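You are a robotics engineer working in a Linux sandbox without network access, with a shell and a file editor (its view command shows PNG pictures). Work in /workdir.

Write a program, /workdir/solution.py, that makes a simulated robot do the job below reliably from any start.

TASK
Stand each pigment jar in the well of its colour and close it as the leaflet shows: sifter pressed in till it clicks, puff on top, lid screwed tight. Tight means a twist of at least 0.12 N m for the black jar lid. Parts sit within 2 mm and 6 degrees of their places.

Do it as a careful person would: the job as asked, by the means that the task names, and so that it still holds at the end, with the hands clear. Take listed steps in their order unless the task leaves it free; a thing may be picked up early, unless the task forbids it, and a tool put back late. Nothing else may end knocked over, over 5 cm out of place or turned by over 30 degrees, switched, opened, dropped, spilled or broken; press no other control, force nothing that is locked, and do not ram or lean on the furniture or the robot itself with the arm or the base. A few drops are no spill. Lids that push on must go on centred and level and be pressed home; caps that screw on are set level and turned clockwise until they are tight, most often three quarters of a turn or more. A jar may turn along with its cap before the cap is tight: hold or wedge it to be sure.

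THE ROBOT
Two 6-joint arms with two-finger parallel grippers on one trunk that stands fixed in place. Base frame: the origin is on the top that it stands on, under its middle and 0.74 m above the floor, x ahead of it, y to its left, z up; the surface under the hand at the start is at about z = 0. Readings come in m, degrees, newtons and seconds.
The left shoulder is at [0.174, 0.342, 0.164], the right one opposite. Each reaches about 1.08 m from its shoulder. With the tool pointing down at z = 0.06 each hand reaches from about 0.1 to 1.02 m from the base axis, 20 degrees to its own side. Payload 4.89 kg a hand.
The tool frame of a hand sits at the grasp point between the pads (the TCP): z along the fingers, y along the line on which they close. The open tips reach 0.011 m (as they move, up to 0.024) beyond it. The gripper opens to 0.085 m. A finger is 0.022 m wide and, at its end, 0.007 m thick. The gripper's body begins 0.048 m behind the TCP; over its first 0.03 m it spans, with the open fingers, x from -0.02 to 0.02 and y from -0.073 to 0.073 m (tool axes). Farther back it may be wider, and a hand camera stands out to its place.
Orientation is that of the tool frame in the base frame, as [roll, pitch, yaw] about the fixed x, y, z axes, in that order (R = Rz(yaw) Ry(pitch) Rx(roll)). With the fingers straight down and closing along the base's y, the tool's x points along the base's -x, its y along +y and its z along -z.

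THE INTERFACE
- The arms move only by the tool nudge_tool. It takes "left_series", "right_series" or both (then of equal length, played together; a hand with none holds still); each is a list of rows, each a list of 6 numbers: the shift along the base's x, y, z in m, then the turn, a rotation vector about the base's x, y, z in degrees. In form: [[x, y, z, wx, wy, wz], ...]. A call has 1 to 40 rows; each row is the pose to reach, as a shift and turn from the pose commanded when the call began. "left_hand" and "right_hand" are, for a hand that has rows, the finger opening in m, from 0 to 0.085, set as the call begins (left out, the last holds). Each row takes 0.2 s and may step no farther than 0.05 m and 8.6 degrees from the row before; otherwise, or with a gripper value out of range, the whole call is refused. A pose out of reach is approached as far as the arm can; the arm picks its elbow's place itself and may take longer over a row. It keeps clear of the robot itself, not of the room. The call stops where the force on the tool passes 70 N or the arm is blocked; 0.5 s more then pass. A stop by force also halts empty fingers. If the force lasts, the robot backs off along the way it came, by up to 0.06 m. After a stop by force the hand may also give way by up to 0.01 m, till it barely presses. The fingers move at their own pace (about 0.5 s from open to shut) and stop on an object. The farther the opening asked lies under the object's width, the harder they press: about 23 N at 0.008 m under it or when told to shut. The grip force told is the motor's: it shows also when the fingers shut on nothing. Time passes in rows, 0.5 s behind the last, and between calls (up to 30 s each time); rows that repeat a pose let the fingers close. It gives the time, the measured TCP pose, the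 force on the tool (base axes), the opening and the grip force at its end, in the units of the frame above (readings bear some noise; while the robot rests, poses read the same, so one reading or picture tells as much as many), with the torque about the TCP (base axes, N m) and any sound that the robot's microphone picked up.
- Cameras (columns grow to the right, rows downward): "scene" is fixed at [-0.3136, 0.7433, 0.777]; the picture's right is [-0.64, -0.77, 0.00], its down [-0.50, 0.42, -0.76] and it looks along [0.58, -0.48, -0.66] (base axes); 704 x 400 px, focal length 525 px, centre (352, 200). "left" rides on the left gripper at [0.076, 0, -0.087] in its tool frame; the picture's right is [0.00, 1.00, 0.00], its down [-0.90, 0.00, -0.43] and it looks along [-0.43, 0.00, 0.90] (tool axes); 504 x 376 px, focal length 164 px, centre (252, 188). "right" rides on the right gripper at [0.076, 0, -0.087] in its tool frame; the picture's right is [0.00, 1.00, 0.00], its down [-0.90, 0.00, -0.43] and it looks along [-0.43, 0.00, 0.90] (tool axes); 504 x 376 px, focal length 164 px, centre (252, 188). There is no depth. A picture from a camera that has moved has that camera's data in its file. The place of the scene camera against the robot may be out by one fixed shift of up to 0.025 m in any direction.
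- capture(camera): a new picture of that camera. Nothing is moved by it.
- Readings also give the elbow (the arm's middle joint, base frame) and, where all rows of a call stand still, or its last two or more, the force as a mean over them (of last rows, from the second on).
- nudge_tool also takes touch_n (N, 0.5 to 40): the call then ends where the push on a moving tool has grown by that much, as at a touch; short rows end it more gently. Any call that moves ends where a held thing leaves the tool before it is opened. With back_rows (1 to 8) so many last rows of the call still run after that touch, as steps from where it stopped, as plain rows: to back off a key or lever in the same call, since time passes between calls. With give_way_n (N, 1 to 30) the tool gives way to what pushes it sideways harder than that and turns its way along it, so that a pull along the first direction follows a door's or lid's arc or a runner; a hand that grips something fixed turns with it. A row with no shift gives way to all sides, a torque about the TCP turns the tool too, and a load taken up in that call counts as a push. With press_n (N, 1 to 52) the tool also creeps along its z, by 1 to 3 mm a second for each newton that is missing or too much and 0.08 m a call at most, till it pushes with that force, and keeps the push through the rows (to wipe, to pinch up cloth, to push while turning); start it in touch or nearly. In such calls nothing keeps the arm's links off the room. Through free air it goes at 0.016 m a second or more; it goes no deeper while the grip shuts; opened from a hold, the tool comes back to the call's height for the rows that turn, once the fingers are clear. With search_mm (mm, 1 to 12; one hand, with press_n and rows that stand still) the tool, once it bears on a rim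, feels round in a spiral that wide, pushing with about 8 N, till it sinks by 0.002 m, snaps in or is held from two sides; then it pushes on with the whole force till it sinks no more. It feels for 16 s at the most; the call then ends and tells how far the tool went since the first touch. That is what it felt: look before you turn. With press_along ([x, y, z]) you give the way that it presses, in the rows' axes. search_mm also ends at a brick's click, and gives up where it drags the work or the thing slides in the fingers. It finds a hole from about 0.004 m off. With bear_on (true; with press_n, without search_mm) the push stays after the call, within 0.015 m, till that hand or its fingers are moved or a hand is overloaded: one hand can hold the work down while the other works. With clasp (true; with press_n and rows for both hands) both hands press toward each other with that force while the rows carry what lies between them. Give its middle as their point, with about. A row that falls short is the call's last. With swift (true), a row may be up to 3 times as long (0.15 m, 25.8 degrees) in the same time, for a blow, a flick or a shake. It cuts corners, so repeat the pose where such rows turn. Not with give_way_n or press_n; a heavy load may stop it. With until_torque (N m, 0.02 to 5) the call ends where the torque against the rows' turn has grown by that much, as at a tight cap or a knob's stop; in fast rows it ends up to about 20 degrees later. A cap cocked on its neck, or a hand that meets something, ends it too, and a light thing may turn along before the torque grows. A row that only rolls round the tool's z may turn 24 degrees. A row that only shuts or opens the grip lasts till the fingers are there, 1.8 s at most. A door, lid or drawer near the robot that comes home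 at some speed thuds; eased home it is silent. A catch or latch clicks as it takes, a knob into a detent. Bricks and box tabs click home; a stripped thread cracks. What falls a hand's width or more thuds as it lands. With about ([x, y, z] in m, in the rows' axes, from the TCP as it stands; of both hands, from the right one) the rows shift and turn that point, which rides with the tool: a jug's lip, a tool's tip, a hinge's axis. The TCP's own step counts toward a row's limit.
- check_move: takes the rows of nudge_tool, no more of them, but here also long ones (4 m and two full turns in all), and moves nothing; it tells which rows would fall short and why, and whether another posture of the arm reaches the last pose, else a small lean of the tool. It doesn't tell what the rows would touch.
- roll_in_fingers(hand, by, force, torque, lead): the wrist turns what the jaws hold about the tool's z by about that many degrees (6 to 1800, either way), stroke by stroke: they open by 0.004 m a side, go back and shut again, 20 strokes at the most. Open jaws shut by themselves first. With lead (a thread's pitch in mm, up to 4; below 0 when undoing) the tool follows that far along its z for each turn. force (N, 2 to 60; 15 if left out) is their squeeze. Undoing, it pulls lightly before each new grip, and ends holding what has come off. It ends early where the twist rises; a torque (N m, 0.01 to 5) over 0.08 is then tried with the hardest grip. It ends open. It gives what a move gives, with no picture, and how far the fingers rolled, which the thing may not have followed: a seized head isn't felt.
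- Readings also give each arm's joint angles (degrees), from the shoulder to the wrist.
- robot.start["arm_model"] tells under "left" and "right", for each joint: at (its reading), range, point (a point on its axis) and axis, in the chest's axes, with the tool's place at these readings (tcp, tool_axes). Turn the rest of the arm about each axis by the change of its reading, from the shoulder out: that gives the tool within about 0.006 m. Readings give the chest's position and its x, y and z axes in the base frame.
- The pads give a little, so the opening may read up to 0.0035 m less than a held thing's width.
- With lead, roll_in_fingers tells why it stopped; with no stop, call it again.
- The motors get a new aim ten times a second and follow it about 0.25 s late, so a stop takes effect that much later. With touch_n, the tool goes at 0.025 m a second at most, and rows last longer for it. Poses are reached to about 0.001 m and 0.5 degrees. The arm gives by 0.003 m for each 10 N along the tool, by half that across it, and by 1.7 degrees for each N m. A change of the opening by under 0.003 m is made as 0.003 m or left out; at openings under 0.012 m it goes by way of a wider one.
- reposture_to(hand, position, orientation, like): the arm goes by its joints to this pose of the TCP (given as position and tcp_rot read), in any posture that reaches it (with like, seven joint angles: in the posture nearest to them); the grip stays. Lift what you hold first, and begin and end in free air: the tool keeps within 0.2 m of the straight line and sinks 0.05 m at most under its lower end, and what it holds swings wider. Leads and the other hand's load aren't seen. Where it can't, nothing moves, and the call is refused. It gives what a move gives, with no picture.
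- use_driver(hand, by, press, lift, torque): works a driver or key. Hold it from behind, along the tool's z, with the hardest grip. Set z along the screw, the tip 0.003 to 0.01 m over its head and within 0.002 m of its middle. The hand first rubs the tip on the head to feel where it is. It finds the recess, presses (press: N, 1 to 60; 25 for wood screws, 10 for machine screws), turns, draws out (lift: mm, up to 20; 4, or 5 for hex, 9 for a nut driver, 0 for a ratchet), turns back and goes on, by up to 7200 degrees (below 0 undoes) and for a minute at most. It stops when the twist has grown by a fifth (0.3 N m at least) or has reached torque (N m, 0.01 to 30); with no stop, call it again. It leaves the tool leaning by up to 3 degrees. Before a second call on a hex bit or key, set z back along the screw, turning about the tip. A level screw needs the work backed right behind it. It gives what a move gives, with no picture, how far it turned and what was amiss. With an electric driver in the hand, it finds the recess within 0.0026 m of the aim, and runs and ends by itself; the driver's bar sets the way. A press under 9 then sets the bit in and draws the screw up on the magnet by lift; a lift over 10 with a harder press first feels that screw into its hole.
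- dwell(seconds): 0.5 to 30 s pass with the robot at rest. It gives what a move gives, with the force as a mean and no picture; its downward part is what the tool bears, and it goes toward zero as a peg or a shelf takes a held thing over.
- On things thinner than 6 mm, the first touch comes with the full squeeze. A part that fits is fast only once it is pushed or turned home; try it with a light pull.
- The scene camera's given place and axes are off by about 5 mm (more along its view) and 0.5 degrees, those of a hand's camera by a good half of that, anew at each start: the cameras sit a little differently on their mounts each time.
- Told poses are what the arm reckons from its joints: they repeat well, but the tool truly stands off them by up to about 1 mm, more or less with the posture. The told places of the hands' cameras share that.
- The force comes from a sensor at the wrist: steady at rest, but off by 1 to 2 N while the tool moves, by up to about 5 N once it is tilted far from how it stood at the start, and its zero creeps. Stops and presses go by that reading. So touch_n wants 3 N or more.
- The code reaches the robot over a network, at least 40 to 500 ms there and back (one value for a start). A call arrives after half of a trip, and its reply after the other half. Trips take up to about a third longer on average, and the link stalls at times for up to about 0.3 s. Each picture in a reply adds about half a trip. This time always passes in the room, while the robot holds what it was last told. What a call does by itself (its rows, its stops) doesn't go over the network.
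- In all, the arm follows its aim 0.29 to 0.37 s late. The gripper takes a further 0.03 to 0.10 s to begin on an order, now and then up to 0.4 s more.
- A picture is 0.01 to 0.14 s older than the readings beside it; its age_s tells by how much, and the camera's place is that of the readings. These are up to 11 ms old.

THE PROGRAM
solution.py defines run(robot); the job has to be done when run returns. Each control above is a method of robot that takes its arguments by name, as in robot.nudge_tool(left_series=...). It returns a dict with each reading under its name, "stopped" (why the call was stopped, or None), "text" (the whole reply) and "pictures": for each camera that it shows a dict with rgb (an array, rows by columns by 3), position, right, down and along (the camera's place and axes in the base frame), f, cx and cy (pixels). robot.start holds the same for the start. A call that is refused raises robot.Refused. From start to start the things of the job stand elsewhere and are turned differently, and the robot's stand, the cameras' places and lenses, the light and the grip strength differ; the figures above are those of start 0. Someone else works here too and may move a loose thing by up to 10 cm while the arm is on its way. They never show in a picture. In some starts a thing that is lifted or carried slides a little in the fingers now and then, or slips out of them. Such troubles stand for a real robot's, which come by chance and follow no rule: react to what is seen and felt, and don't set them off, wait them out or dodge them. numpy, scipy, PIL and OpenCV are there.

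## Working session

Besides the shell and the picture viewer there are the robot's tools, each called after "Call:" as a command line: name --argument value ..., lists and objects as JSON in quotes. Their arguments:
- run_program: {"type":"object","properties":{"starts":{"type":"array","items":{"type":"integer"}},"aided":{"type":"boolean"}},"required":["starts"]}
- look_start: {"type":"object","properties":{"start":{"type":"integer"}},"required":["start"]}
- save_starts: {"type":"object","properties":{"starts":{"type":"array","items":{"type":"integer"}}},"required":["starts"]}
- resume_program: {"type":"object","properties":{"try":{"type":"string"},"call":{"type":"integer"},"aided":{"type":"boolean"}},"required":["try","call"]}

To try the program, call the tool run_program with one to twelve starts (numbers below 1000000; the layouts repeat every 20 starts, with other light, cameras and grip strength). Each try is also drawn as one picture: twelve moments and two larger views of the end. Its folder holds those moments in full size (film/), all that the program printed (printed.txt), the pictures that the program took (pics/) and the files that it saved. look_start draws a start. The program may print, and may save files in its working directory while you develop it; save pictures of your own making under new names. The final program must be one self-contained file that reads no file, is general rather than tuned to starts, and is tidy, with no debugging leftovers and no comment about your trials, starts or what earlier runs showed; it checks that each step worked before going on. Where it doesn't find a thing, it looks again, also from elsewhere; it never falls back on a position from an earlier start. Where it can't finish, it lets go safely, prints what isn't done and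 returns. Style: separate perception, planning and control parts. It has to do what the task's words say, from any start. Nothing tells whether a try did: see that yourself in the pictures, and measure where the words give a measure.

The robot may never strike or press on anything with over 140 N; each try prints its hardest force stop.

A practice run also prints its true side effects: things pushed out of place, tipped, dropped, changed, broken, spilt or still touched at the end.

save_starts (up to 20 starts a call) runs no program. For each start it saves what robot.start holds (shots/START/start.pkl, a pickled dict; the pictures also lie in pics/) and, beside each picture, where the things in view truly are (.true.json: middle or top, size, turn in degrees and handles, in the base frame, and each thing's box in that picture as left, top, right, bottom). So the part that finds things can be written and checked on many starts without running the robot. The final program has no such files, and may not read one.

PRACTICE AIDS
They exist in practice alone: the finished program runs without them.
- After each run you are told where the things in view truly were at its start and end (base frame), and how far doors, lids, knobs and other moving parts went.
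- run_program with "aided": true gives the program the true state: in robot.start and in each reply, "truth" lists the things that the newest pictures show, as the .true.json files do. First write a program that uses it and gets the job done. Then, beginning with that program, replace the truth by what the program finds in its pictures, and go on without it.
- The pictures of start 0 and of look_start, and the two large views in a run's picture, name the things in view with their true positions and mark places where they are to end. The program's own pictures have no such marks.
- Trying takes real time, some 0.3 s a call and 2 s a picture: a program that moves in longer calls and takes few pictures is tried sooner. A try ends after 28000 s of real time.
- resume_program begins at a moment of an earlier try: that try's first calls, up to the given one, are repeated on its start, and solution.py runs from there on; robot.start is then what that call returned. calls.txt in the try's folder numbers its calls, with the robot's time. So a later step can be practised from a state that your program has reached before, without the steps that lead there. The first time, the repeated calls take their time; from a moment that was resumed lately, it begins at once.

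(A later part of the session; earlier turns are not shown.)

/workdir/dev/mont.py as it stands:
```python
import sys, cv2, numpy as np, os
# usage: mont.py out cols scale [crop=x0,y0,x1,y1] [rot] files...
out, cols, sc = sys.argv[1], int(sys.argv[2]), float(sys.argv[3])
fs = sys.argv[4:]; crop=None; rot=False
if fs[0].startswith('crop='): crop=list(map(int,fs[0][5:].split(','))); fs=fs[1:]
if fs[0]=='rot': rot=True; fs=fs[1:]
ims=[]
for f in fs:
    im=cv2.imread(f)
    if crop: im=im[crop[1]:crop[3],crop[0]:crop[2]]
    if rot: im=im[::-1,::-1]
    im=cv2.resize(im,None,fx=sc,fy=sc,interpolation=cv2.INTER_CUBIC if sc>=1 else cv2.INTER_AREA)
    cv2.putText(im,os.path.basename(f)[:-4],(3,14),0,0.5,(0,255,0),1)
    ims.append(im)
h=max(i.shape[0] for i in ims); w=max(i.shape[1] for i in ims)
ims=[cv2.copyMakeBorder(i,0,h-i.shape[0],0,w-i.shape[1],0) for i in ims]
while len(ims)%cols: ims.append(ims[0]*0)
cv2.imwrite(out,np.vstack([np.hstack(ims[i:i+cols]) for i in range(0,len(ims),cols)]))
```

```bash
cd /workdir && cat src/c_parts.py src/d_plan.py
```

```text
# ---- the parts -----------------------------------------------------------------------

NECK_RADIUS = 0.0134
RIM_RADIUS = 0.0123
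RING_RADIUS = 0.012
HOLES_RADIUS = 0.0063
SPOKES = unit(np.arange(48) * 7.5)


def likeness(view, kind, area, z):
    """A top view, in cells of 1 mm, of how much each place looks like the middle of such a part."""
    def plan(image):
        return cv2.GaussianBlur(view.plan(image, area, z, 0.001), (0, 0), 0.6)

    def ring(image, radius):
        shifts = np.rint(SPOKES[::3, :2] * radius * 1000).astype(int)
        return np.stack([np.roll(image, -shift, (0, 1)) for shift in shifts])

    def nearly_all(contrasts):
        return np.partition(contrasts, 3, axis=0)[3]

    def middle(image):
        return cv2.blur(plan(image), (7, 7))

    light, vivid = plan(view.light), middle(view.vivid)
    if kind is JAR:
        plain = plan(view.white - view.vivid)
        return nearly_all(ring(plain, RIM_RADIUS) - ring(plain, 0.003)) * (vivid > 0.25) / 4
    if kind is SIFTER:
        white = plan(view.white)
        return nearly_all(ring(white, 0.0115) - ring(white, 0.017)) * (vivid < 0.12)
    if kind is PUFF:
        tan = light + plan(view.warm)
        return nearly_all(ring(tan, 0.0075) - ring(tan, 0.014)) * (middle(view.warm) > 0.08) * (vivid < 0.55)
    copper = cv2.dilate(light + plan(view.warm), np.ones((3, 3)))
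    dark = nearly_all(np.median(view.light[:CLEAR_ROWS]) - ring(light, 0.015)) > 0.3
    return nearly_all(ring(copper, RING_RADIUS) - ring(copper, 0.006)) * dark * (vivid < 0.3) / 3


def fit_circle(view, image, centre, radius, ridge=False):
    """Fits a bright ring or disc. Gives its centre, its radius and the share of it that was seen."""
    centre, grown = np.array(centre, float), 0.0
    for reach in (0.003, 0.0018, 0.0012):
        offsets, strength = find_edges(view, image, centre + SPOKES * (radius + grown), -SPOKES, reach, ridge)
        used = strength > 0.2 * np.percentile(strength, 75) + 1e-6
        if used.sum() < 12:
            return centre, radius, 0.0
        design = np.r_[np.c_[SPOKES[used, :2], np.ones(used.sum())], [[0, 0, 1]]]
        step, residuals = solve_robustly(design, np.r_[-offsets[used], -grown], 0.0004)
        centre[:2] += step[:2]
        grown += step[2]
    return centre, radius + grown, np.sum(np.abs(residuals[:-1]) < 0.0005) / len(SPOKES)


def fit_holes(view, centre):
    """Fits a sifter's seven holes. Gives their middle and how dark the fainter ones are."""
    cell, half = 0.0002, 0.0165
    light = view.plan(view.light, np.array([centre[:2] - half, centre[:2] + half]), centre[2], cell)
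    dark = cv2.GaussianBlur(light, (0, 0), 9) - cv2.GaussianBlur(light, (0, 0), 3.5)
    best = (-np.inf, centre)
    for angle in np.arange(0, 60, 3.0):
        shifts = np.rint(np.r_[[[0, 0]], unit(angle + np.arange(6) * 60)[:, :2]] * HOLES_RADIUS / cell).astype(int)
        holes = np.sort([np.roll(dark, -shift, (0, 1))[50:-50, 50:-50] for shift in shifts], axis=0)
        score = holes[:5].mean(0)
        peak = np.array(np.unravel_index(score.argmax(), score.shape))
        if score.max() > best[0]:
            best = (score.max(), lifted(centre[:2] - half + (peak + 50) * cell, centre[2]))
    return best[1], best[0]


def fit_square(view, foot, chroma):
    """The turn of a jar's square body, from the outline of its colour."""
    colour = view.rgb @ (chroma @ OPPONENT).astype(np.float32)
    yaws = np.arange(-45.0, 45.0)
    normals = unit(yaws[:, None] + np.arange(4) * 90.0)[:, :, None]
    along = np.cross(UP, normals) * np.linspace(-0.016, 0.016, 17)[:, None]
    points = foot + UP * JAR_BODY + normals * JAR.width / 2 + along
    contrast = view.sample(colour, points - 0.0012 * normals) - view.sample(colour, points + 0.0012 * normals)
    return yaws[gaussian_filter1d(np.nan_to_num(contrast).sum((1, 2)), 2, mode="wrap").argmax()]


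def measure(view, kind, foot):
    """Measures a part that stands within about 3 mm of foot, at that height. Gives a Part or None."""
    mark = foot + UP * kind.mark
    if kind is SIFTER:
        mark, darkness = fit_holes(view, mark)
        good = darkness > 0.022
    else:
        image, radius = {JAR: (np.exp(view.white), RIM_RADIUS), LID: (view.light, RING_RADIUS),
                         PUFF: (np.exp(view.light), PUFF.width / 2)}[kind]
        mark, found, seen = fit_circle(view, image, mark, radius, ridge=kind is not PUFF)
        good = seen > 0.6 and abs(found - radius) < 0.001
    if not good:
        return None
    part = Part(kind, mark - UP * kind.mark)
    if kind is JAR:
        chroma = np.median(np.nan_to_num(view.sample(view.chroma, mark + SPOKES * 0.003)), 0)
        part.colour = list(HUES)[hue_gaps(chroma).argmin()]
        part.yaw = fit_square(view, part.foot, chroma)
    return part


def find_parts(view, kind, area, z):
    """The parts of a kind in an area of the view, taken to stand at height z."""
    area = area + np.array([[-0.02], [0.02]])
    score = likeness(view, kind, area, z + kind.mark)
    peaks = np.argwhere((score >= cv2.dilate(score, np.ones((17, 17)))) & (score > 0.17))
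    peaks = peaks[np.all((peaks >= 20) & (peaks < np.array(score.shape) - 20), axis=1)]
    feet = [foot for foot in lifted(area[0] + peaks * 0.001, z) if view.shows(foot + UP * kind.mark)]
    return [part for part in (measure(view, kind, foot) for foot in feet) if part]


def find_near(view, kind, foot, reach=0.008):
    """The part of that kind nearest to foot, taken to stand at its height, or None."""
    parts = find_parts(view, kind, around(foot, reach), foot[2]) or [measure(view, kind, foot)]
    return min(filter(None, parts), key=lambda part: apart(part.foot, foot), default=None)


def triangulate(kind, first, second):
    """The foot of a part from two (view, foot) pairs, both measured at one assumed height."""
    (slant_a, a), (slant_b, b) = ((view.slant(foot + UP * kind.mark), foot) for view, foot in (first, second))
    parallax = slant_b - slant_a
    rise = (a - b)[:2] @ parallax / (parallax @ parallax + 1e-4)
    return a + np.append(slant_a, 1.0) * rise


def find_padded_neck(view, axis):
    """The axis of a jar that bears a sifter and a puff, seen from above, or None."""
    top = SIFTER_HOME + SIFTER.height
    neck, radius, seen = fit_circle(view, np.exp(view.white - view.vivid), lifted(axis, top), NECK_RADIUS)
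    tan = np.median(view.sample(view.warm, lifted(neck, PUFF.seat + PUFF.height) + SPOKES * 0.006))
    white = np.median(view.sample(view.warm, neck + SPOKES * 0.012))
    return neck[:2] if seen > 0.55 and abs(radius - NECK_RADIUS) < 0.001 and tan - white > 0.08 else None


# ======================================================================================
# Planning
# ======================================================================================

FINGER_HALF = 0.011
FINGER_THICK = 0.007
WRIST_BACK = 0.242
WRIST_ASIDE = 0.133
STRETCH = (0.25, 0.86)   # how near to its arm's base and how far from it a wrist may be
WRIST_TURN = 145.0
LEANS = (0, 5, 10, 15, 20, 25, 30, 35)
LEAFLET_FOOT = 0.45
LEAFLET_SLOPE = 0.5
LEAFLET_TOP = 0.29
LEAFLET_SPAN = (-0.16, 0.47)
HAND_OUTLINE = np.array([(x, side * y, z) for side in (1, -1) for x, y, z in (
    (0.011, 0.03, 0.023), (-0.011, 0.03, 0.023), (0.02, 0.066, -0.04), (-0.02, 0.066, -0.04),
    (-0.04, 0.03, -0.08), (-0.04, 0.03, -0.16), (0.098, 0.025, -0.075))])


@dataclass(frozen=True, eq=False)
class Pose:
    """A pose of the tool: fingers down, camera behind the heading yaw, wrist leaned toward that heading."""
    tcp: np.ndarray
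    yaw: float = 0.0
    lean: float = 0.0

    @cached_property
    def axes(self):
        return Rotation.from_euler("ZY", [self.yaw, self.lean + 180], degrees=True).as_matrix()

    def carry(self, points):
        """Points of the tool's frame in the base frame."""
        return self.tcp + np.asarray(points) @ self.axes.T

    def shifted(self, shift):
        return replace(self, tcp=self.tcp + shift)


def tip_reach(opening):
    """How far the fingers' ends lie beyond the TCP."""
    return np.interp(opening, [0, 0.027, 0.034, 0.045, 0.06, 0.085], [0.0237, 0.0234, 0.0229, 0.0217, 0.0187, 0.011])


def grasp_pose(kind, foot, yaw, lean):
    """The pose in which the fingers' edge crosses the part's axis at the height of its bite."""
    pose = Pose(foot + UP * kind.bite, yaw, lean)
    return replace(pose, tcp=pose.carry([FINGER_HALF * np.tan(np.radians(lean)), 0, -tip_reach(kind.width)]))


def sighting(pose, point):
    """The pose shifted level so that its camera stands over the point."""
    return pose.shifted(lifted(point[:2] - pose.carry(CAMERA_PLACE)[:2], 0.0))


@dataclass(frozen=True, eq=False)
class Arm:
    side: str
    base: np.ndarray

    def outward(self, pose):
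        return pose.carry([0, 0, -WRIST_BACK])[:2] - self.base

    def easy_yaw(self, pose):
        """The yaw at which the wrist is in the middle of its range."""
        x, y = self.outward(pose)
        return np.degrees(np.arctan2(y, x) + np.sign(self.base[1]) * np.arcsin(min(1, WRIST_ASIDE / np.hypot(x, y))))

    def unwound(self, pose):
        easy = self.easy_yaw(pose)
        return replace(pose, yaw=easy + wrap(pose.yaw - easy))

    def strain(self, pose):
        """0 for a pose in easy reach; about 1 where the arm may fall short."""
        stretch, turn = np.hypot(*self.outward(pose)), abs(wrap(pose.yaw - self.easy_yaw(pose)))
        return max(0, STRETCH[0] - stretch, stretch - STRETCH[1]) / 0.01 + max(0, turn - WRIST_TURN) / 5

    def roomy(self, pose, least=STRETCH[0]):
        """The pose moved away from the arm's base, if its wrist is too near."""
        outward = self.outward(pose)
        return pose.shifted(lifted(outward * max(0, least / np.hypot(*outward) - 1), 0.0))

    def route(self, start, goal):
        """Poses from start to goal, eased at both ends, that skirt the arm's base."""
        start, goal = self.unwound(start), self.unwound(goal)
        least = min(STRETCH[0], *(np.hypot(*self.outward(pose)) for pose in (start, goal)))
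        turn = np.hypot(goal.yaw - start.yaw, goal.lean - start.lean)
        count = int(max(np.linalg.norm(goal.tcp - start.tcp) / 0.028, turn / 6.5)) + 2
        shares = np.cumsum(np.r_[0.5, np.ones(count - 2), 0.5]) / (count - 1)
        return [self.roomy(Pose(start.tcp + share * (goal.tcp - start.tcp), start.yaw + share * (goal.yaw - start.yaw),
                                start.lean + share * (goal.lean - start.lean)), least) for share in shares]

    def way_to_rest(self):
        """Poses that lead from over the arm's tray to where it leaves the other arm room."""
        if self.side == "left":
            return [Pose(np.array([0.38, 0.48, 0.25])), Pose(np.array([0.35, 0.75, 0.3]), 45),
                    Pose(np.array([0.17, 0.9, 0.3]), 80)]
        return [Pose(np.array([0.40, -0.22, 0.25])), Pose(np.array([0.5, -0.33, 0.28]))]

    def lookouts(self):
        """Poses from which the arm's camera sees its own tray, the middle, and the other tray."""
        own, other = (0.46, -0.05) if self.side == "left" else (-0.13, 0.34)
        places = [(0.38, own, 0.17), (0.37, 0.16, 0.17), (0.33, own + 0.1, 0.14), (0.43, own - 0.06, 0.14),
                  (0.31, 0.05, 0.14), (0.40, 0.27, 0.14), (0.38, other, 0.17)]
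        return [self.roomy(Pose(np.array(place), 0.0, 12.0)) for place in places]


@dataclass
class Scene:
    """What is known of the table: the block, the loose parts, and each well's axis and progress."""
    block: Block = None
    loose: list = field(default_factory=list)
    axes: list = field(default_factory=list)
    progress: list = field(default_factory=lambda: [0] * len(WELLS))

    def set_block(self, block):
        self.block = block
        self.axes = [block.well(index) for index in range(len(WELLS))]

    def update(self, view, area):
        """Replaces what was known of the loose parts in that area by what the view shows."""
        def in_view(part):
            return np.all((area[0] < part.foot[:2]) & (part.foot[:2] < area[1])) and view.shows(part.foot)

        seen = []
        for kind in KINDS:
            seen += [part for part in find_parts(view, kind, area, PUFF_STAND if kind is PUFF else TRAY_FLOOR)
                     if not (self.block and self.block.covers(part.foot, 0.005))
                     and all(apart(part.foot, other.foot) > 0.012 for other in seen)]
        self.loose = seen + [part for part in self.loose
                             if not in_view(part) and all(apart(part.foot, other.foot) > 0.012 for other in seen)]

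    def leaflet_depth(self, pose):
        """How far the hand reaches into the room where the leaflet may lean."""
        foot = LEAFLET_FOOT
        if self.block:
            foot = max(foot, self.block.place(BLOCK_HALF * [[1, 1], [1, -1], [-1, 1], [-1, -1]])[:, 0].max() + 0.005)
        x, y, z = pose.carry(HAND_OUTLINE).T
        near = (LEAFLET_SPAN[0] < y) & (y < LEAFLET_SPAN[1]) & (z < LEAFLET_TOP)
        return max(0.0, np.max((x - foot - LEAFLET_SLOPE * z) * near))

    def crowding(self, pose, part):
        """How far the open fingers come inside a margin round the part's neighbours."""
        opening = part.kind.width + 0.012
        fingers = pose.carry([(x, side * (opening / 2 + out * (FINGER_THICK + 0.3 * up)), tip_reach(opening) - up)
                              for x in (-FINGER_HALF, 0, FINGER_HALF) for side in (1, -1) for out in (0, 1)
                              for up in (0, 0.01, 0.02, 0.03)])
        worst = 0.0
        for other in self.loose:
            if 0.012 < apart(other.foot, part.foot) < 0.08:
                radius = other.kind.width * (0.65 if other.kind is JAR else 0.5)
                gaps = np.maximum(np.hypot(*(fingers - other.foot)[:, :2].T) - radius,
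                                  fingers[:, 2] - other.foot[2] - other.kind.height)
                worst = max(worst, 0.004 - gaps.min())
        return worst

    def hazard(self, arm, pose):
        return arm.strain(pose) + self.leaflet_depth(pose) / 0.005

    def cost(self, arm, pose, point):
        """How awkward it is to work on a point in this pose, and to look at it first."""
        turn = abs(wrap(pose.yaw - arm.easy_yaw(pose)))
        look = sighting(pose.shifted(UP * 0.04), point)
        return self.hazard(arm, pose) + 0.1 * min(5.0, self.hazard(arm, look)) + (turn / 200) ** 2

    def sight(self, arm, hover, point):
        """A pose at the height of hover whose camera stands as nearly over the point as is safe."""
        shift = sighting(hover, point).tcp - hover.tcp
        poses = [hover.shifted(shift * share) for share in (1.0, 0.8, 0.6, 0.4, 0.2, 0.0)]
        return next(pose for pose in poses if self.hazard(arm, pose) <= self.hazard(arm, hover) + 0.05)

    def transfers(self, arm, part, seat, shunned):
        """Ways to carry a part upright to its seat, as (cost, pick, place). shunned lists yaws that failed."""
        def ranked(thing, lean, penalty):
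            yaws = thing.yaw + np.arange(0, 360, 90) if part.kind is JAR else np.arange(0, 360, 15)
            poses = [grasp_pose(part.kind, thing.foot, yaw, lean) for yaw in yaws]
            costs = [self.cost(arm, pose, thing.foot) + penalty(pose) for pose in poses]
            return [(costs[i], poses[i]) for i in np.argsort(costs)[:2]]

        def hindrance(pose):
            return self.crowding(pose, part) / 0.001 + 5 * sum(abs(wrap(pose.yaw - yaw, 180)) < 40 for yaw in shunned)

        return [(pick_cost + place_cost + lean / 20, pick, place) for lean in LEANS
                for (pick_cost, pick), (place_cost, place) in product(ranked(part, lean, hindrance),
                                                                      ranked(seat, lean, lambda pose: 0.0))]

    def stances(self, arm, point, leans=(0,)):
        """Poses with the TCP at the point, as (cost, pose)."""
        poses = [Pose(point, yaw, lean) for yaw in range(0, 360, 15) for lean in leans]
        return [(self.cost(arm, pose, point) + pose.lean / 20, pose) for pose in poses]

    def sweep(self, arm, pose):
        """The first and last yaw of the longest clockwise stroke that is safe in this place."""
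        yaws = arm.easy_yaw(pose) + np.arange(WRIST_TURN - 5, -WRIST_TURN, -10)
        depths = np.array([self.leaflet_depth(replace(pose, yaw=yaw)) for yaw in yaws])
        runs, _ = label(depths <= np.sort(depths)[len(depths) // 2] + 0.001)
        longest = yaws[runs == np.bincount(runs[runs > 0]).argmax()]
        return longest[0], longest[-1]

    def calibration_poses(self, arm):
        """Poses that see the block from several sides, heights and places."""
        over = lifted(self.block.centre, 0.0)
        easy = arm.easy_yaw(Pose(over))
        poses = []
        for turn, aside, height, lean in ((75, 0, 0.13, 0), (75, 0, 0.08, 0), (0, 0.06, 0.08, 0), (0, 0, 0.11, 20),
                                          (0, -0.06, 0.08, 0), (-75, 0, 0.08, 0), (-75, 0, 0.13, 0)):
            yaw = easy + turn
            pose = sighting(Pose(over + UP * height, yaw, lean), over - 0.04 * unit(yaw) + aside * unit(yaw + 90))
            pose = arm.roomy(pose)
            poses.append(arm.roomy(pose.shifted([-self.leaflet_depth(pose), 0, 0])))
        return poses
```

```bash
cd /workdir && cat src/e_hand.py src/f_job.py
```

```text
# ======================================================================================
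# Control
# ======================================================================================

MOST_ROWS = 40
STILL = np.zeros((3, 6))
ASTRAY = np.array([0.001, 0.001, 0.001, 0.8, 0.8, 0.8])   # more than the arm's usual scatter


class Setback(Exception):
    """A step did not work out; it may be tried again."""


class Hand:
    """Moves one arm and its fingers, and checks that they did as told.

    Rows count from the pose last commanded, which the readings scatter around; it is kept as aim.
    """

    def __init__(self, robot, side):
        self.robot = robot
        base = np.add(robot.start["chest position"], robot.start["arm_model"][side]["point"][0])
        self.arm = Arm(side, base[:2])
        self.reading = robot.start
        self.aim = (self.read("position"), self.rotation)
        self.aim_samples = np.ones(6)
        self.mount = np.zeros(6)
        self.hold_force = 0.0
        self.sounds = ""

    def read(self, name):
        return np.array(self.reading[f"{self.arm.side}_{name}"])

    @property
    def rotation(self):
        return Rotation.from_euler("xyz", self.read("tcp_rot"), degrees=True)

    @property
    def pose(self):
        _, across, along = self.rotation.as_matrix().T
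        yaw = np.degrees(np.arctan2(across[1], across[0])) - 90
        return Pose(self.read("position"), yaw, np.degrees(np.arctan2(-along @ unit(yaw), -along[2])))

    @property
    def height(self):
        return self.read("position")[2]

    def look(self):
        picture = self.robot.capture(camera=self.arm.side)["pictures"][self.arm.side]
        return View(picture, self.read("position"), self.mount)

    def rows_to(self, poses):
        turns = Rotation.from_matrix([pose.axes for pose in poses]) * self.aim[1].inv()
        return np.c_[[pose.tcp - self.aim[0] for pose in poses], turns.as_rotvec(degrees=True)]

    def shift_aim(self, row):
        self.aim = (self.aim[0] + row[:3], Rotation.from_rotvec(row[3:], degrees=True) * self.aim[1])

    def nudge(self, rows, opening=None, **options):
        """Plays the rows. Tells whether the call was stopped."""
        options[f"{self.arm.side}_series"] = np.round(rows, 6).tolist()
        if opening is not None:
            options[f"{self.arm.side}_hand"] = opening
        try:
            self.reading = self.robot.nudge_tool(**options)
        except self.robot.Refused as refusal:
            raise Setback(f"a move was refused: {refusal}") from refusal
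        self.sounds += " ".join(line for line in self.reading["text"].splitlines() if line.startswith("heard"))

        self.shift_aim(np.asarray(rows)[-1])
        off = np.r_[self.read("position") - self.aim[0], (self.rotation * self.aim[1].inv()).as_rotvec(degrees=True)]
        self.aim_samples = np.where(np.abs(off) > ASTRAY, 1, np.minimum(self.aim_samples + 1, 8))
        self.shift_aim(off / self.aim_samples)

        if self.read("grip_force") < 0.3 * self.hold_force:
            self.hold_force = 0.0
            raise Setback("the part slipped out of the fingers")
        return bool(self.reading["stopped"])

    def legs(self, goals):
        return [self.arm.route(start, goal) for start, goal in zip([self.pose, *goals], goals)]

    def reaches(self, goals):
        """Whether the arm can pass through these poses."""
        legs = self.legs(goals)
        stride = sum(map(len, legs)) // (MOST_ROWS - len(legs)) + 1
        rows = self.rows_to([pose for leg in legs for pose in leg[::-stride][::-1]])
        try:
            return "every row is in reach" in self.robot.check_move(**{f"{self.arm.side}_series": rows.tolist()})["text"]
        except self.robot.Refused:
            return False

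    def miss(self, goal):
        turn = Rotation.from_matrix(goal.axes) * self.rotation.inv()
        return np.linalg.norm(goal.tcp - self.read("position")) + 0.03 * turn.magnitude()

    def travel(self, *goals, opening=None):
        """Moves through free air by way of these poses and comes to rest at the last."""
        poses = [pose for leg in self.legs(goals) for pose in leg] + [goals[-1]] * 2
        for first in range(0, len(poses), MOST_ROWS):
            stage = poses[first:first + MOST_ROWS]
            if self.nudge(self.rows_to(stage), opening) or self.miss(stage[-1]) > 0.012:
                raise Setback(f"the {self.arm.side} arm did not get where it was sent")
        if self.miss(goals[-1]) > 0.0014:
            self.nudge(self.rows_to([goals[-1]] * 2))

    def rise(self, height):
        """Lifts the tool straight up to that height, gently at first."""
        way = height - self.aim[0][2]
        if way > 0.002:
            lifts = np.unique(np.minimum(way, np.cumsum(np.minimum(0.003 * 1.6 ** np.arange(24), 0.025))))
            self.nudge(np.outer(lifts, [0, 0, 1, 0, 0, 0]))

    def lower(self, height, step, force=3.5, slack=0.0015):
        """Sinks straight down to that height or till it touches. Tells whether it touched.

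        A touch more than slack above the height is tried again, for it may have been a mere jolt.
        """
        for _ in range(3):
            start, way = self.height, height - self.aim[0][2]
            count = int(np.clip(np.ceil(-way / step), 1, MOST_ROWS - 1))
            shares = np.r_[np.arange(1, count + 1) / count, 1]
            if not self.nudge(np.outer(shares * way, [0, 0, 1, 0, 0, 0]), touch_n=force):
                return False
            if self.height < height + slack or start - self.height < 0.0006:
                break
        return True

    def grip(self, kind):
        """Closes the fingers on a part of that kind."""
        self.nudge(np.zeros((4, 6)), kind.squeeze)
        if not -0.0026 < self.read("width") - kind.width < 0.0015 or self.read("grip_force") < 1:
            raise Setback(f"the fingers did not close on the {kind.name}")
        self.hold_force = float(self.read("grip_force"))

    def release(self, opening, lift=0.0):
        self.hold_force = 0.0
        self.nudge(STILL + [0, 0, lift, 0, 0, 0], opening)

    def twist(self, angle, step, **options):
        """Turns the tool clockwise about the vertical. Gives the angle turned and whether it was stopped."""
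        before = self.pose.yaw
        count = int(np.ceil(abs(angle) / step))
        turns = -angle * np.r_[np.arange(1, count + 1) / count, 1]
        stopped = self.nudge(np.outer(turns, [0, 0, 0, 0, 0, 1]), **options)
        return angle / 2 + wrap(before - self.pose.yaw - angle / 2), stopped


# ======================================================================================
# The job
# ======================================================================================

EMPTY, JAR_IN, SIFTER_ON, SIFTER_IN, PUFF_ON, LID_ON, LID_TIGHT = range(7)
STEP_NAMES = ("jar not in its well", "no sifter", "sifter not pressed in", "no puff", "no lid", "lid not tight")
STACK_TOPS = (0.032, 0.038, 0.0435, 0.0435, 0.047, 0.056, 0.056)
ATTEMPTS = 6
TIGHT = 0.24
THREAD_TURN = 1070.0


@dataclass
class Load:
    """A part in the fingers: its foot in the tool's frame, and the pose that it was taken in."""
    part: Part
    offset: np.ndarray
    taken: Pose

    def pose_for(self, foot, like):
        return replace(like, tcp=foot - like.axes @ self.offset)


class Job:
    def __init__(self, robot):
        self.hands = [Hand(robot, side) for side in ("right", "left")]
        self.hand = None
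        self.load = None
        self.scene = Scene()
        self.shunned = []
        self.unaccounted = False
        self.reasons = {}

    # ---- the order of work ----

    def run(self):
        self.get_ready()
        for stages in ((JAR_IN,), (SIFTER_ON, SIFTER_IN), (PUFF_ON,), (LID_ON, LID_TIGHT)):
            for well, stage in product(range(len(WELLS)), stages):
                if self.scene.progress[well] == stage - 1:
                    self.advance(well, stage)

    def advance(self, well, stage):
        """Brings a well to the next stage, trying again after a setback."""
        step = {JAR_IN: partial(self.bring, JAR), SIFTER_ON: partial(self.bring, SIFTER), SIFTER_IN: self.press,
                PUFF_ON: partial(self.bring, PUFF), LID_ON: partial(self.bring, LID), LID_TIGHT: self.screw}[stage]
        self.shunned, self.unaccounted = [], False
        for _ in range(ATTEMPTS):
            try:
                if not (self.unaccounted and self.has_reached(well, stage)):
                    step(well)
                self.scene.progress[well] = stage
                return
            except Setback as setback:
                self.reasons[well] = str(setback)
                self.let_go()

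    def let_go(self):
        """Puts back what the hand holds, opens it and lifts it clear."""
        with suppress(Setback):
            if self.load and self.hand.hold_force:
                self.put_back()
        with suppress(Setback):
            self.load = None
            self.hand.release(min(0.085, float(self.hand.read("width")) + 0.012))
            self.hand.rise(0.11)

    def finish(self):
        """Leaves the hands clear and tells what is not done."""
        with suppress(Setback):
            if self.hand:
                self.let_go()
                self.rest()
        names = self.scene.block.colours if self.scene.block else ("a",) * len(WELLS)
        for well, progress in enumerate(self.scene.progress):
            if progress < LID_TIGHT:
                print(f"Not done: {names[well]} jar, {STEP_NAMES[progress]} ({self.reasons.get(well, 'not begun')}).")
        if min(self.scene.progress) == LID_TIGHT:
            print("All five jars stand in their wells, closed tight.")

    # ---- the two arms ----

    def get_ready(self):
        """Clears the table of both arms, then lets each calibrate its camera and look over its tray."""
        for self.hand in self.hands:
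            pose = self.hand.pose
            self.hand.travel(replace(pose, tcp=np.array([min(pose.tcp[0], 0.40), pose.tcp[1], max(pose.tcp[2], 0.25)])))
            self.rest()
        for hand in self.hands:
            self.use(hand)
            self.calibrate_camera()
            self.survey(hand.arm.lookouts()[0])

    def rest(self):
        self.hand.rise(0.12)
        self.hand.travel(*self.hand.arm.way_to_rest(), opening=0.085)
        self.hand = None

    def use(self, hand):
        if hand is not self.hand:
            if self.hand:
                self.rest()
            self.hand = hand
            hand.travel(*hand.arm.way_to_rest()[-2::-1])

    def choose(self, options):
        """Takes up the arm with the cheapest option within its reach; options(arm) lists (cost, poses...)."""
        lists = {hand: sorted(options(hand.arm), key=lambda option: option[0]) for hand in self.hands}
        for hand in sorted(self.hands, key=lambda hand: lists[hand][0][0] + 1.5 * (hand is not self.hand)):
            for cost, *poses in lists[hand][:24]:
                if cost < 14:
                    self.use(hand)
                    way = [stop for pose in poses for stop in (pose.shifted(UP * 0.05), pose, pose.shifted(UP * 0.05))]
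                    if hand.reaches(way):
                        return poses
        raise Setback("neither arm can get there")

    def cruising(self, pose, kind):
        """The pose at the height at which a part in the fingers clears everything on the table."""
        top = STACK_TOPS[min(LID_TIGHT, max(self.scene.progress) + 1)]
        height = grasp_pose(kind, UP * (top + 0.016), pose.yaw, pose.lean).tcp[2]
        return replace(pose, tcp=lifted(pose.tcp, height))

    # ---- looking ----

    def look_from(self, pose, opening=None):
        self.hand.travel(pose, opening=opening)
        return self.hand.look()

    def look_down(self, pose, kind, point, opening=None):
        """Looks at a point from as nearly above it as is safe, with the hand turned as in pose."""
        high = self.cruising(pose, kind)
        self.hand.rise(high.tcp[2])
        sight = self.scene.sight(self.hand.arm, high, point)
        return self.look_from(sight if self.hand.reaches([sight]) else high, opening)

    def survey(self, pose):
        self.scene.update(self.look_from(pose, 0.085), WORK_AREA)

    def seek_block(self):
        """Looks for the block, from one place after another."""
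        own, *others = self.hand.arm.lookouts()
        self.hand.rise(0.11)
        for pose in others + [own]:
            fit = self.hand.reaches([pose]) and find_block(self.look_from(pose), self.scene.block)
            if fit:
                return self.scene.set_block(fit[0])
        raise Setback("the block was not found")

    def calibrate_camera(self):
        """Finds how the hand's camera sits on its mount, from views of the block."""
        for _ in range(3):
            self.seek_block()
            sightings = []
            for pose in self.scene.calibration_poses(self.hand.arm):
                if self.hand.reaches([pose]):
                    view = self.look_from(pose)
                    fit = find_block(view, self.scene.block)
                    sightings += [(view, fit)] if fit else []
            if len(sightings) >= 5:
                self.hand.mount, misfit = calibrate(sightings)
                if misfit < 0.0005:
                    return self.scene.set_block(sightings[-1][1][0])
                self.hand.mount = np.zeros(6)
        raise Setback(f"the {self.hand.arm.side} camera could not be calibrated")

    def seek_part(self, kind, colour):
        """A loose part of that kind and colour; where none is known, both arms look for one."""
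        def known():
            return [part for part in self.scene.loose if part.kind is kind and part.colour == colour]

        for hand in sorted(self.hands, key=lambda hand: (hand.arm.side == "left") != (kind in (JAR, SIFTER))):
            for pose in hand.arm.lookouts():
                if not known():
                    self.use(hand)
                    hand.rise(0.11)
                    if hand.reaches([pose]):
                        self.survey(pose)
        if not known():
            raise Setback(f"no loose {kind.name} was found")
        return min(known(), key=lambda part: apart(part.foot, self.scene.block.centre))

    def recognise(self, view, well, stage):
        """The axis of a well if the view shows the well at that stage, else None."""
        axis = self.scene.axes[well]
        if stage == EMPTY:
            fit = find_block(view, self.scene.block)
            if fit:
                self.scene.set_block(fit[0])
            return fit and self.scene.axes[well]
        if stage == PUFF_ON:
            return find_padded_neck(view, axis)
        kind, height = {JAR_IN: (JAR, JAR.seat), SIFTER_ON: (SIFTER, SIFTER.seat), SIFTER_IN: (SIFTER, SIFTER_HOME),
                        LID_ON: (LID, LID.seat), LID_TIGHT: (LID, LID_HOME)}[stage]
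        part = find_near(view, kind, lifted(axis, height))
        return part.foot[:2] if part and part.colour in ("", self.scene.block.colours[well]) else None

    def inspect(self, well, stage, pose, kind, opening=None):
        """Looks down on a well, checks that it is at that stage, and gives its axis."""
        expected = self.scene.axes[well]
        axis = self.recognise(self.look_down(pose, kind, expected, opening), well, stage)
        if axis is None:
            self.seek_block()
            if stage > EMPTY or apart(self.scene.axes[well], expected) > 0.003:
                raise Setback("the well does not look as it should")
            axis = self.scene.axes[well]
        self.scene.axes[well] = axis
        if apart(axis, expected) > 0.012:
            raise Setback("the block was moved")
        return axis

    def has_reached(self, well, stage):
        """Whether the part that left the hand has come to lie in its place."""
        self.unaccounted = False
        point = lifted(self.scene.axes[well], 0.08)
        pose, = self.choose(lambda arm: self.scene.stances(arm, point, (0, 10, 20)))
        axis = self.recognise(self.look_down(pose, LID, point, 0.06), well, stage)
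        return axis is not None and apart(axis, point) < 0.0025

    # ---- carrying a part ----

    def bring(self, kind, well):
        """Fetches a part and sets it into or onto the well."""
        block, stage = self.scene.block, self.scene.progress[well]
        part = self.seek_part(kind, block.colours[well] if kind is JAR else "")
        seat = Part(kind, lifted(self.scene.axes[well], kind.seat), block.yaw)
        pick, place = self.choose(lambda arm: self.scene.transfers(arm, part, seat, self.shunned))
        self.take(*self.approach(part, pick))
        axis = self.inspect(well, stage, place, kind)
        if kind is JAR:
            place = replace(place, yaw=place.yaw + wrap(self.scene.block.yaw - place.yaw, 90))
        self.set_down(lifted(axis, kind.seat), place, STACK_TOPS[stage] if stage else BLOCK_TOP)
        if apart(self.inspect(well, stage + 1, place, kind), axis) > 0.0025:
            raise Setback(f"the {kind.name} does not sit in its place")

    def approach(self, part, pick):
        """Brings the open fingers over a part and measures it from two sides. Gives it and the grasp."""
        kind, scene = part.kind, self.scene
        aside = 0.04 * unit(pick.yaw + 90) * (pick.lean > 12)
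        far = self.look_down(pick, kind, part.foot + aside, kind.width + 0.012)
        seen = find_near(far, kind, part.foot)
        scene.update(far, around(part.foot, 0.11))
        if not seen or seen.colour != part.colour or abs(wrap(seen.yaw - part.yaw, 90)) > 10:
            scene.loose = [other for other in scene.loose if other is not part]
            raise Setback(f"the {kind.name} was moved")
        yaw = pick.yaw + (wrap(seen.yaw - pick.yaw, 90) if kind is JAR else 0)
        grasp = grasp_pose(kind, seen.foot, yaw, pick.lean)
        if scene.crowding(grasp, seen) > 0.002 and not self.shunned:
            self.shunned.append(yaw)
            raise Setback(f"something is in the way of the {kind.name}")

        above = grasp.shifted(UP * (max(0.04, seen.foot[2] + kind.height + 0.012) - seen.foot[2] - kind.bite))
        near = self.look_from(above)
        again = find_near(near, kind, seen.foot)
        if not again:
            raise Setback(f"the {kind.name} was moved")
        sightings = sorted([(far, seen.foot), (near, again.foot)], key=lambda pair: np.hypot(*pair[0].slant(pair[1])))
        foot = triangulate(kind, *sightings)
        if abs(foot[2] - seen.foot[2]) < 0.002:
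            foot = sightings[0][1]
        return replace(seen, foot=foot), grasp_pose(kind, foot, yaw, pick.lean)

    def take(self, part, grasp):
        """Sinks over a part, grips it and lifts it."""
        hand = self.hand
        hand.travel(replace(grasp, tcp=lifted(grasp.tcp, hand.height)))
        if hand.lower(grasp.tcp[2], 0.003) and hand.height > grasp.tcp[2] + 0.0015:
            self.shunned.append(grasp.yaw)
            raise Setback(f"the fingers met something beside the {part.kind.name}")
        hand.grip(part.kind)
        offset = hand.rotation.inv().apply(part.foot - hand.read("position")) * [1, 0, 1]
        self.load, self.unaccounted = Load(part, offset, grasp), True
        self.scene.loose = [other for other in self.scene.loose if apart(other.foot, part.foot) > 0.012]
        hand.rise(self.cruising(grasp, part.kind).tcp[2])

    def set_down(self, seat, place, rim):
        """Lowers the load past a rim at that height onto its seat, and lets go."""
        hand, kind = self.hand, self.load.part.kind
        above = self.load.pose_for(lifted(seat, rim + 0.005), place)
        hand.travel(self.cruising(above, kind), above)
        view = hand.look()
        held = measure(view, kind, hand.pose.carry(self.load.offset))
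        goal = self.load.pose_for(seat, place).tcp[2]
        bears = hand.lower(goal - 0.004, 0.0012, slack=0.0052 + place.lean * 0.00005)
        self.note("set", held and (held.foot - view.tcp) @ view.tool - self.load.offset, bears, hand.height - goal)
        if not bears or hand.height > goal + (0.0025 if place.lean < 8 else 0.0045):
            raise Setback(f"the {kind.name} did not go into its place")
        hand.release(kind.width + 0.010)
        self.load = None

    def put_back(self):
        """Stands the load where it was taken from."""
        hand, load = self.hand, self.load
        back = load.pose_for(load.part.foot, load.taken)
        high = self.cruising(back, load.part.kind)
        hand.rise(high.tcp[2])
        hand.travel(high, back.shifted(UP * 0.02))
        hand.lower(back.tcp[2] - 0.002, 0.0015)
        self.scene.loose.append(load.part)
        self.unaccounted = False

    def note(self, *what):
        pass

    # ---- closing a jar ----

    def press(self, well):
        """Presses the sifter in with the shut fingers till it clicks."""
        top = SIFTER.seat + SIFTER.height + tip_reach(0.0)
        pose, = self.choose(lambda arm: self.scene.stances(arm, lifted(self.scene.axes[well], top)))
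        pose = replace(pose, tcp=lifted(self.inspect(well, SIFTER_ON, pose, SIFTER, 0.0), top))
        hand = self.hand
        hand.travel(self.cruising(pose, SIFTER), pose.shifted(UP * 0.005))
        hand.sounds = ""
        for force in (22.0, 34.0):
            hand.lower(top - 0.018, 0.0015, force, slack=0.02)
            self.note("press", hand.height - top, hand.sounds)
            hand.rise(top + 0.008)
            if "snap" in hand.sounds or "click" in hand.sounds:
                return
        raise Setback("the sifter did not click")

    def screw(self, well):
        """Turns the lid down, stroke by stroke, till it is tight."""
        point = grasp_pose(LID, lifted(self.scene.axes[well], LID.seat), 0, 0).tcp
        pose, = self.choose(lambda arm: self.scene.stances(arm, point))
        hand = self.hand
        axis = self.scene.axes[well]
        first, last = self.scene.sweep(hand.arm, pose)
        start = grasp_pose(LID, lifted(axis, LID.seat), first, 0)
        hand.rise(self.cruising(start, LID).tcp[2])
        hand.travel(self.cruising(start, LID), start.shifted(UP * 0.018), opening=LID.width + 0.011)
        if hand.lower(start.tcp[2], 0.003):
            raise Setback("the fingers met something beside the lid")
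        total = 0.0
        while True:
            angle, torque = self.stroke(first - last, 16.0 if total + first - last < THREAD_TURN - 150 else 8.0)
            total += angle
            self.note("stroke", angle, total, torque, hand.height - start.tcp[2])
            hand.release(LID.width + 0.011, lift=0.0012)
            if torque >= TIGHT:
                break
            if total > THREAD_TURN + 500:
                raise Setback("the lid turns without getting tight")
            hand.twist(-angle, 20.0)
            hand.travel(start.shifted(-UP * LID_PITCH * min(total, THREAD_TURN) / 360))
        self.inspect(well, LID_TIGHT, hand.pose, LID)

    def stroke(self, span, step):
        """Grips the lid and turns it by span at most. Gives the angle and the twist reached."""
        hand = self.hand
        zero = hand.read("torque")[2]
        hand.grip(LID)
        angle, stopped = hand.twist(span, step, press_n=4.0, until_torque=0.07)
        torque = hand.read("torque")[2] - zero
        while (stopped or torque > 0.08) and torque < TIGHT and angle < span + 10:
            angle += hand.twist(float(np.interp(torque, [0.13, 0.2], [5.0, 1.2])), 2.5)[0]
            torque = hand.read("torque")[2] - zero
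            self.note("   tighten", angle, torque)
        return angle, torque


def run(robot):
    job = Job(robot)
    try:
        job.run()
    except Setback as setback:
        print(f"Stopped: {setback}.")
    finally:
        job.finish()
```

```bash
cd /workdir && cat dev/z_trace.py dev/views.py dev/tr.sh dev/build.sh; ls runs | tail -12; dev/tr.sh 014_start7 255 352
```

```text
# ---------------- development tracing (never in the final file) ----------------
import pickle as _pickle, time as _time, functools as _ft, traceback as _tb
np.set_printoptions(suppress=True, linewidth=200, precision=4)
_T = open('trace.txt', 'w'); _LOG = []; _S = dict(n=0, t=0.0, truth=None, pics=0)
def _fmt(x):
    if isinstance(x, Pose): return 'Pose(%.4f %.4f %.4f y%.0f l%.0f)' % (*x.tcp, x.yaw, x.lean)
    if isinstance(x, Part): return '%s%s(%.4f %.4f %.4f y%.0f)' % (x.colour, x.kind.name, *x.foot, x.yaw)
    if isinstance(x, Kind): return x.name
    if isinstance(x, View): return 'view%d' % x.n
    if isinstance(x, Block): return 'Block(%.4f %.4f y%.1f)' % (*x.centre, x.yaw)
    if isinstance(x, Hand): return x.arm.side
    if isinstance(x, (float, np.floating)): return '%.4f' % x
    if isinstance(x, (list, tuple)): return '[' + ', '.join(map(_fmt, x[:12])) + ']'
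    if isinstance(x, np.ndarray) and x.size > 9: return 'arr'
    if callable(x): return 'fn'
    return str(x)
def _say(*a):
    print('%4d %6.1f' % (_S['n'], _S['t']), *[x if isinstance(x, str) else _fmt(x) for x in a], file=_T, flush=True)
class _Rec:
    def __init__(s, r): s._r = r; s.start = r.start; s.Refused = r.Refused
    def __getattr__(s, name):
        f = getattr(s._r, name)
        def g(**k):
            o = f(**k); _S['n'] += 1; _S['t'] = o.get('t', _S['t'])
            if o.get('truth'): _S['truth'] = o['truth']
            ex = [l for l in o['text'].split('\n') if not l.startswith(('left', 'right', 'chest', 't:', 'truth'))]
            if name == 'check_move':
                if 'every row' not in o['text']: _say('   CHECK', o['text'][:170].replace('\n', ' '))
            elif name != 'capture' and ex and not (len(ex) == 1 and ('changed by as much' in ex[0] or 'torque grew' in ex[0] or ex[0].startswith('mean'))): _say('   TEXT', ' | '.join(ex)[:220])
            _LOG.append(dict(n=_S['n'], name=name, args=k, out={a: b for a, b in o.items() if a not in ('pictures', 'arm_model')}))
            return o
        return g
_VIEWS = []
_look = Hand.look
def _look2(self):
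    v = _look(self); v.n = _S['n']; _S['pics'] += 1
    _VIEWS.append(dict(n=v.n, side=self.arm.side, tcp=v.tcp, mount=self.mount.copy(), width=float(self.read('width')), truth=_S['truth'], by=[f.name for f in _tb.extract_stack()[-9:-1] if f.name not in ('w', 'look_from', 'look_down')][-2:]))
    return v
Hand.look = _look2
def _wrap(owner, name, pre=False):
    f = getattr(owner, name) if owner else globals()[name]
    @_ft.wraps(f)
    def w(*a, **k):
        args = a[1:] if owner else a
        if pre: _say(name, *args)
        try: r = f(*a, **k)
        except Setback as e:
            if not getattr(e, 'told', 0): _say('!! SETBACK in', name, str(e)); e.told = 1
            raise
        if not pre: _say('  ', name, *args, '->', r)
        return r
    if owner: setattr(owner, name, w)
    else: globals()[name] = w
for _n in ('bring', 'press', 'screw', 'let_go', 'put_back', 'seek_block', 'calibrate_camera', 'take', 'set_down', 'survey'): _wrap(Job, _n, True)
for _n in ('choose', 'approach', 'recognise', 'has_reached'): _wrap(Job, _n)
_cal = calibrate
def calibrate(s):
    r = _cal(s); _say('   calibrate', len(s), r[0][:3] * 1000, r[0][3:], r[1] * 1000); return r
Job.note = lambda self, *a: _say('  ', *a)
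_run = run
def run(robot):
    t0 = _time.process_time()
    try: _run(_Rec(robot))
    except BaseException: _say(_tb.format_exc()); raise
    finally:
        _pickle.dump(dict(log=_LOG, views=_VIEWS), open('log.pkl', 'wb'))
        print('calls', _S['n'], 'pics', _S['pics'], 'robot s', round(_S['t']), 'cpu', round(_time.process_time() - t0), 'setbacks', open('trace.txt').read().count('SETBACK'))
import pickle,glob,json,sys,warnings,os
warnings.filterwarnings('ignore')
exec(''.join(open(f).read() for f in sorted(glob.glob('/workdir/src/[a-d]_*.py'))))
np.set_printoptions(suppress=True,linewidth=200,precision=4)
def load_views(run):
    D=pickle.load(open(run+'/log.pkl','rb')); F=sorted([f for f in glob.glob(run+'/pics/*.png') if not os.path.basename(f).startswith('000')],key=lambda f:int(os.path.basename(f).split('_')[0]))
    assert len(F)==len(D['views']),(len(F),len(D['views']))
    for v,f in zip(D['views'],F): v['file']=f
    return D['views']
def mk(v):
    d=json.load(open(v['file'][:-4]+'.json')); d['rgb']=cv2.imread(v['file'])[:,:,::-1]
    return View(d,v['tcp'],v['mount'])
if __name__=='__main__':
    V=load_views(sys.argv[1]); print(' '.join(v['file'] for v in V if str(v['n']) in sys.argv[2:]))
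#!/bin/sh
awk -v a=$2 -v b=$3 '$1>=a && $1<=b' /workdir/runs/$1/trace.txt | grep -v choose | cut -c1-${4:-175}
#!/bin/sh
cd /workdir; cat src/[a-f]_*.py > /tmp/core.py; cp /tmp/core.py solution.py
[ "$1" = final ] || cat dev/z_trace.py >> solution.py
python -m py_compile solution.py && (python -m pyflakes /tmp/core.py 2>/dev/null; wc -l /tmp/core.py)
012_start29
012_start34
012_start39
013_start0
014_start1
014_start10
014_start14
014_start2
014_start3
014_start4
014_start6
014_start7
 255  485.4    approach sifter(0.3861 0.5369 0.0040 y0) Pose(0.3861 0.5369 0.0322 y45 l0) -> [sifter(0.3864 0.5370 0.0040 y0), Pose(0.3864 0.5370 0.0322 y45 l0)]
 255  485.4 take sifter(0.3864 0.5370 0.0040 y0) Pose(0.3864 0.5370 0.0322 y45 l0)
 262  500.4    recognise view262 2 1 -> [0.2179 0.2283]
 262  500.4 set_down [0.2179 0.2283 0.0345] Pose(0.2176 0.2278 0.0627 y345 l0) 0.0380
 265  507.3    set [0.0003 0.0001 0.    ] True -0.0003
 270  514.0    recognise view270 2 2 -> [0.2178 0.228 ]
 270  514.0 press 2
 274  517.7    recognise view274 2 2 -> [0.2177 0.2281]
 276  524.2    TEXT heard: snap | stopped in row 11 (left hand): the force on the tool changed by as much as was asked; the commanded pose now lies on the row's line, as far a
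 276  524.2    press -0.0014 heard: snap
 277  526.1 bring sifter 3
 284  536.5    approach sifter(0.3882 0.4618 0.0040 y0) Pose(0.3882 0.4618 0.0322 y30 l0) -> [sifter(0.3883 0.4619 0.0040 y0), Pose(0.3883 0.4619 0.0322 y30 l0)]
 284  536.5 take sifter(0.3883 0.4619 0.0040 y0) Pose(0.3883 0.4619 0.0322 y30 l0)
 291  551.7    recognise view291 3 1 -> [0.303  0.1551]
 291  551.7 set_down [0.303  0.1551 0.0345] Pose(0.3026 0.1552 0.0627 y330 l0) 0.0380
 294  558.7    set [0.0001 0.0001 0.    ] True -0.0002
 299  565.3    recognise view299 3 2 -> [0.3031 0.155 ]
 299  565.3 press 3
 303  568.8    recognise view303 3 2 -> [0.3028 0.1549]
 305  575.5    TEXT heard: snap | stopped in row 12 (left hand): the force on the tool changed by as much as was asked; the commanded pose now lies on the row's line, as far a
 305  575.5    press -0.0016 heard: snap
 306  577.1 bring sifter 4
 308  579.1 survey Pose(0.3800 0.4600 0.1700 y0 l12)
 311  583.6 survey Pose(0.3700 0.1600 0.1700 y0 l12)
 314  591.4 survey Pose(0.3300 0.5600 0.1400 y0 l12)
 317  599.0 survey Pose(0.4300 0.4000 0.1400 y0 l12)
 320  604.9 survey Pose(0.3100 0.0500 0.1400 y0 l12)
 323  611.9 survey Pose(0.4000 0.2700 0.1400 y0 l12)
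 326  618.4 survey Pose(0.3800 -0.0500 0.1700 y0 l12)
 332  642.6 survey Pose(0.3800 -0.1300 0.1700 y0 l12)
 335  645.7 survey Pose(0.3700 0.1600 0.1700 y0 l12)
 338  652.6 survey Pose(0.3300 -0.0300 0.1400 y0 l12)
 341  658.9 survey Pose(0.4300 -0.1900 0.1400 y0 l12)
 344  664.8 survey Pose(0.3100 0.0500 0.1400 y0 l12)
 347  671.5 survey Pose(0.4000 0.2700 0.1400 y0 l12)
 350  678.9 survey Pose(0.3800 0.3400 0.1700 y0 l12)
 352  684.4 !! SETBACK in bring no loose sifter was found
 352  684.4 let_go
```

```bash
cd /workdir && python dev/mont.py /tmp/m.png 2 1.6 $(python dev/views.py runs/014_start7 310 316 319 325); grep -n "approach\|SETBACK" runs/014_start7/trace.txt | cut -c1-150 | head -40; ls runs/014_start7; tail -30 runs/014_start7/printed.txt
```

```text
11:  65  130.1    approach redjar(0.3191 0.4976 0.0040 y1) Pose(0.3191 0.4976 0.0364 y91 l0) -> [redjar(0.3194 0.4976 0.0040 y1), Pose(0.3194 0.4976 0
15:  76  154.6 !! SETBACK in bring the well does not look as it should
20:  87  177.4    approach redjar(0.3194 0.4976 0.0040 y1) Pose(0.3194 0.4976 0.0364 y91 l0) -> [redjar(0.3200 0.4972 0.0040 y1), Pose(0.3200 0.4972 0
28: 109  222.6    approach yellowjar(0.2566 0.5332 0.0040 y0) Pose(0.2566 0.5353 0.0364 y90 l10) -> [yellowjar(0.2564 0.5337 0.0040 y1), Pose(0.2564 0
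36: 130  263.5    approach tealjar(0.3210 0.4227 0.0040 y1) Pose(0.3210 0.4227 0.0364 y1 l0) -> [tealjar(0.3211 0.4226 0.0040 y1), Pose(0.3211 0.4226 
45: 155  308.8    approach purplejar(0.2600 0.3836 0.0040 y2) Pose(0.2631 0.3837 0.0364 y2 l15) -> [purplejar(0.2600 0.3836 0.0040 y1), Pose(0.2631 0.
53: 176  346.1    approach pinkjar(0.2583 0.4584 0.0040 y2) Pose(0.2614 0.4585 0.0364 y2 l15) -> [pinkjar(0.2584 0.4585 0.0040 y1), Pose(0.2615 0.4585
61: 197  383.0    approach sifter(0.3901 0.3867 0.0040 y0) Pose(0.3901 0.3867 0.0322 y45 l0) -> [sifter(0.3902 0.3868 0.0040 y0), Pose(0.3902 0.3868 0
74: 226  434.0    approach sifter(0.4514 0.4260 0.0040 y0) Pose(0.4514 0.4260 0.0322 y0 l0) -> [sifter(0.4515 0.4257 0.0040 y0), Pose(0.4515 0.4257 0.
87: 255  485.4    approach sifter(0.3861 0.5369 0.0040 y0) Pose(0.3861 0.5369 0.0322 y45 l0) -> [sifter(0.3864 0.5370 0.0040 y0), Pose(0.3864 0.5370 0
100: 284  536.5    approach sifter(0.3882 0.4618 0.0040 y0) Pose(0.3882 0.4618 0.0322 y30 l0) -> [sifter(0.3883 0.4619 0.0040 y0), Pose(0.3883 0.4619 
126: 352  684.4 !! SETBACK in bring no loose sifter was found
143: 400  812.7 !! SETBACK in bring no loose sifter was found
160: 448  942.0 !! SETBACK in bring no loose sifter was found
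177: 496 1074.2 !! SETBACK in bring no loose sifter was found
194: 544 1199.7 !! SETBACK in bring no loose sifter was found
211: 592 1325.3 !! SETBACK in bring no loose sifter was found
215: 599 1338.7    approach puff(0.4365 -0.0713 0.0080 y0) Pose(0.4365 -0.0713 0.0351 y15 l0) -> [puff(0.4374 -0.0700 0.0048 y0), Pose(0.4374 -0.0700 
223: 621 1377.3    approach puff(0.3731 -0.0366 0.0080 y0) Pose(0.3731 -0.0366 0.0351 y30 l0) -> [puff(0.3730 -0.0364 0.0080 y0), Pose(0.3730 -0.0364 
231: 642 1414.9    approach puff(0.3770 -0.1107 0.0080 y0) Pose(0.3770 -0.1107 0.0351 y30 l0) -> [puff(0.3768 -0.1108 0.0080 y0), Pose(0.3768 -0.1108 
239: 663 1454.5    approach puff(0.4402 -0.1447 0.0080 y0) Pose(0.4402 -0.1447 0.0351 y15 l0) -> [puff(0.4400 -0.1451 0.0080 y0), Pose(0.4400 -0.1451 
247: 685 1493.3    approach lid(0.2434 -0.0427 0.0040 y0) Pose(0.2434 -0.0427 0.0364 y45 l0) -> [lid(0.2434 -0.0432 0.0040 y0), Pose(0.2434 -0.0432 0.
272: 741 1619.3    approach lid(0.3072 -0.0774 0.0040 y0) Pose(0.3072 -0.0774 0.0364 y30 l0) -> [lid(0.3072 -0.0774 0.0040 y0), Pose(0.3072 -0.0774 0.
296: 796 1745.2    approach lid(0.2473 -0.1182 0.0040 y0) Pose(0.2473 -0.1182 0.0364 y30 l0) -> [lid(0.2472 -0.1178 0.0040 y0), Pose(0.2472 -0.1178 0.
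318: 849 1874.0    approach lid(0.3111 -0.1520 0.0040 y0) Pose(0.3111 -0.1520 0.0364 y30 l0) -> [lid(0.3109 -0.1520 0.0040 y0), Pose(0.3109 -0.1520 0.
calls.txt
film
film.png
log.pkl
pics
printed.txt
solution.py
trace.txt
Not done: pink jar, no sifter (no loose sifter was found).
calls 904 pics 200 robot s 2009 cpu 255 setbacks 7
```

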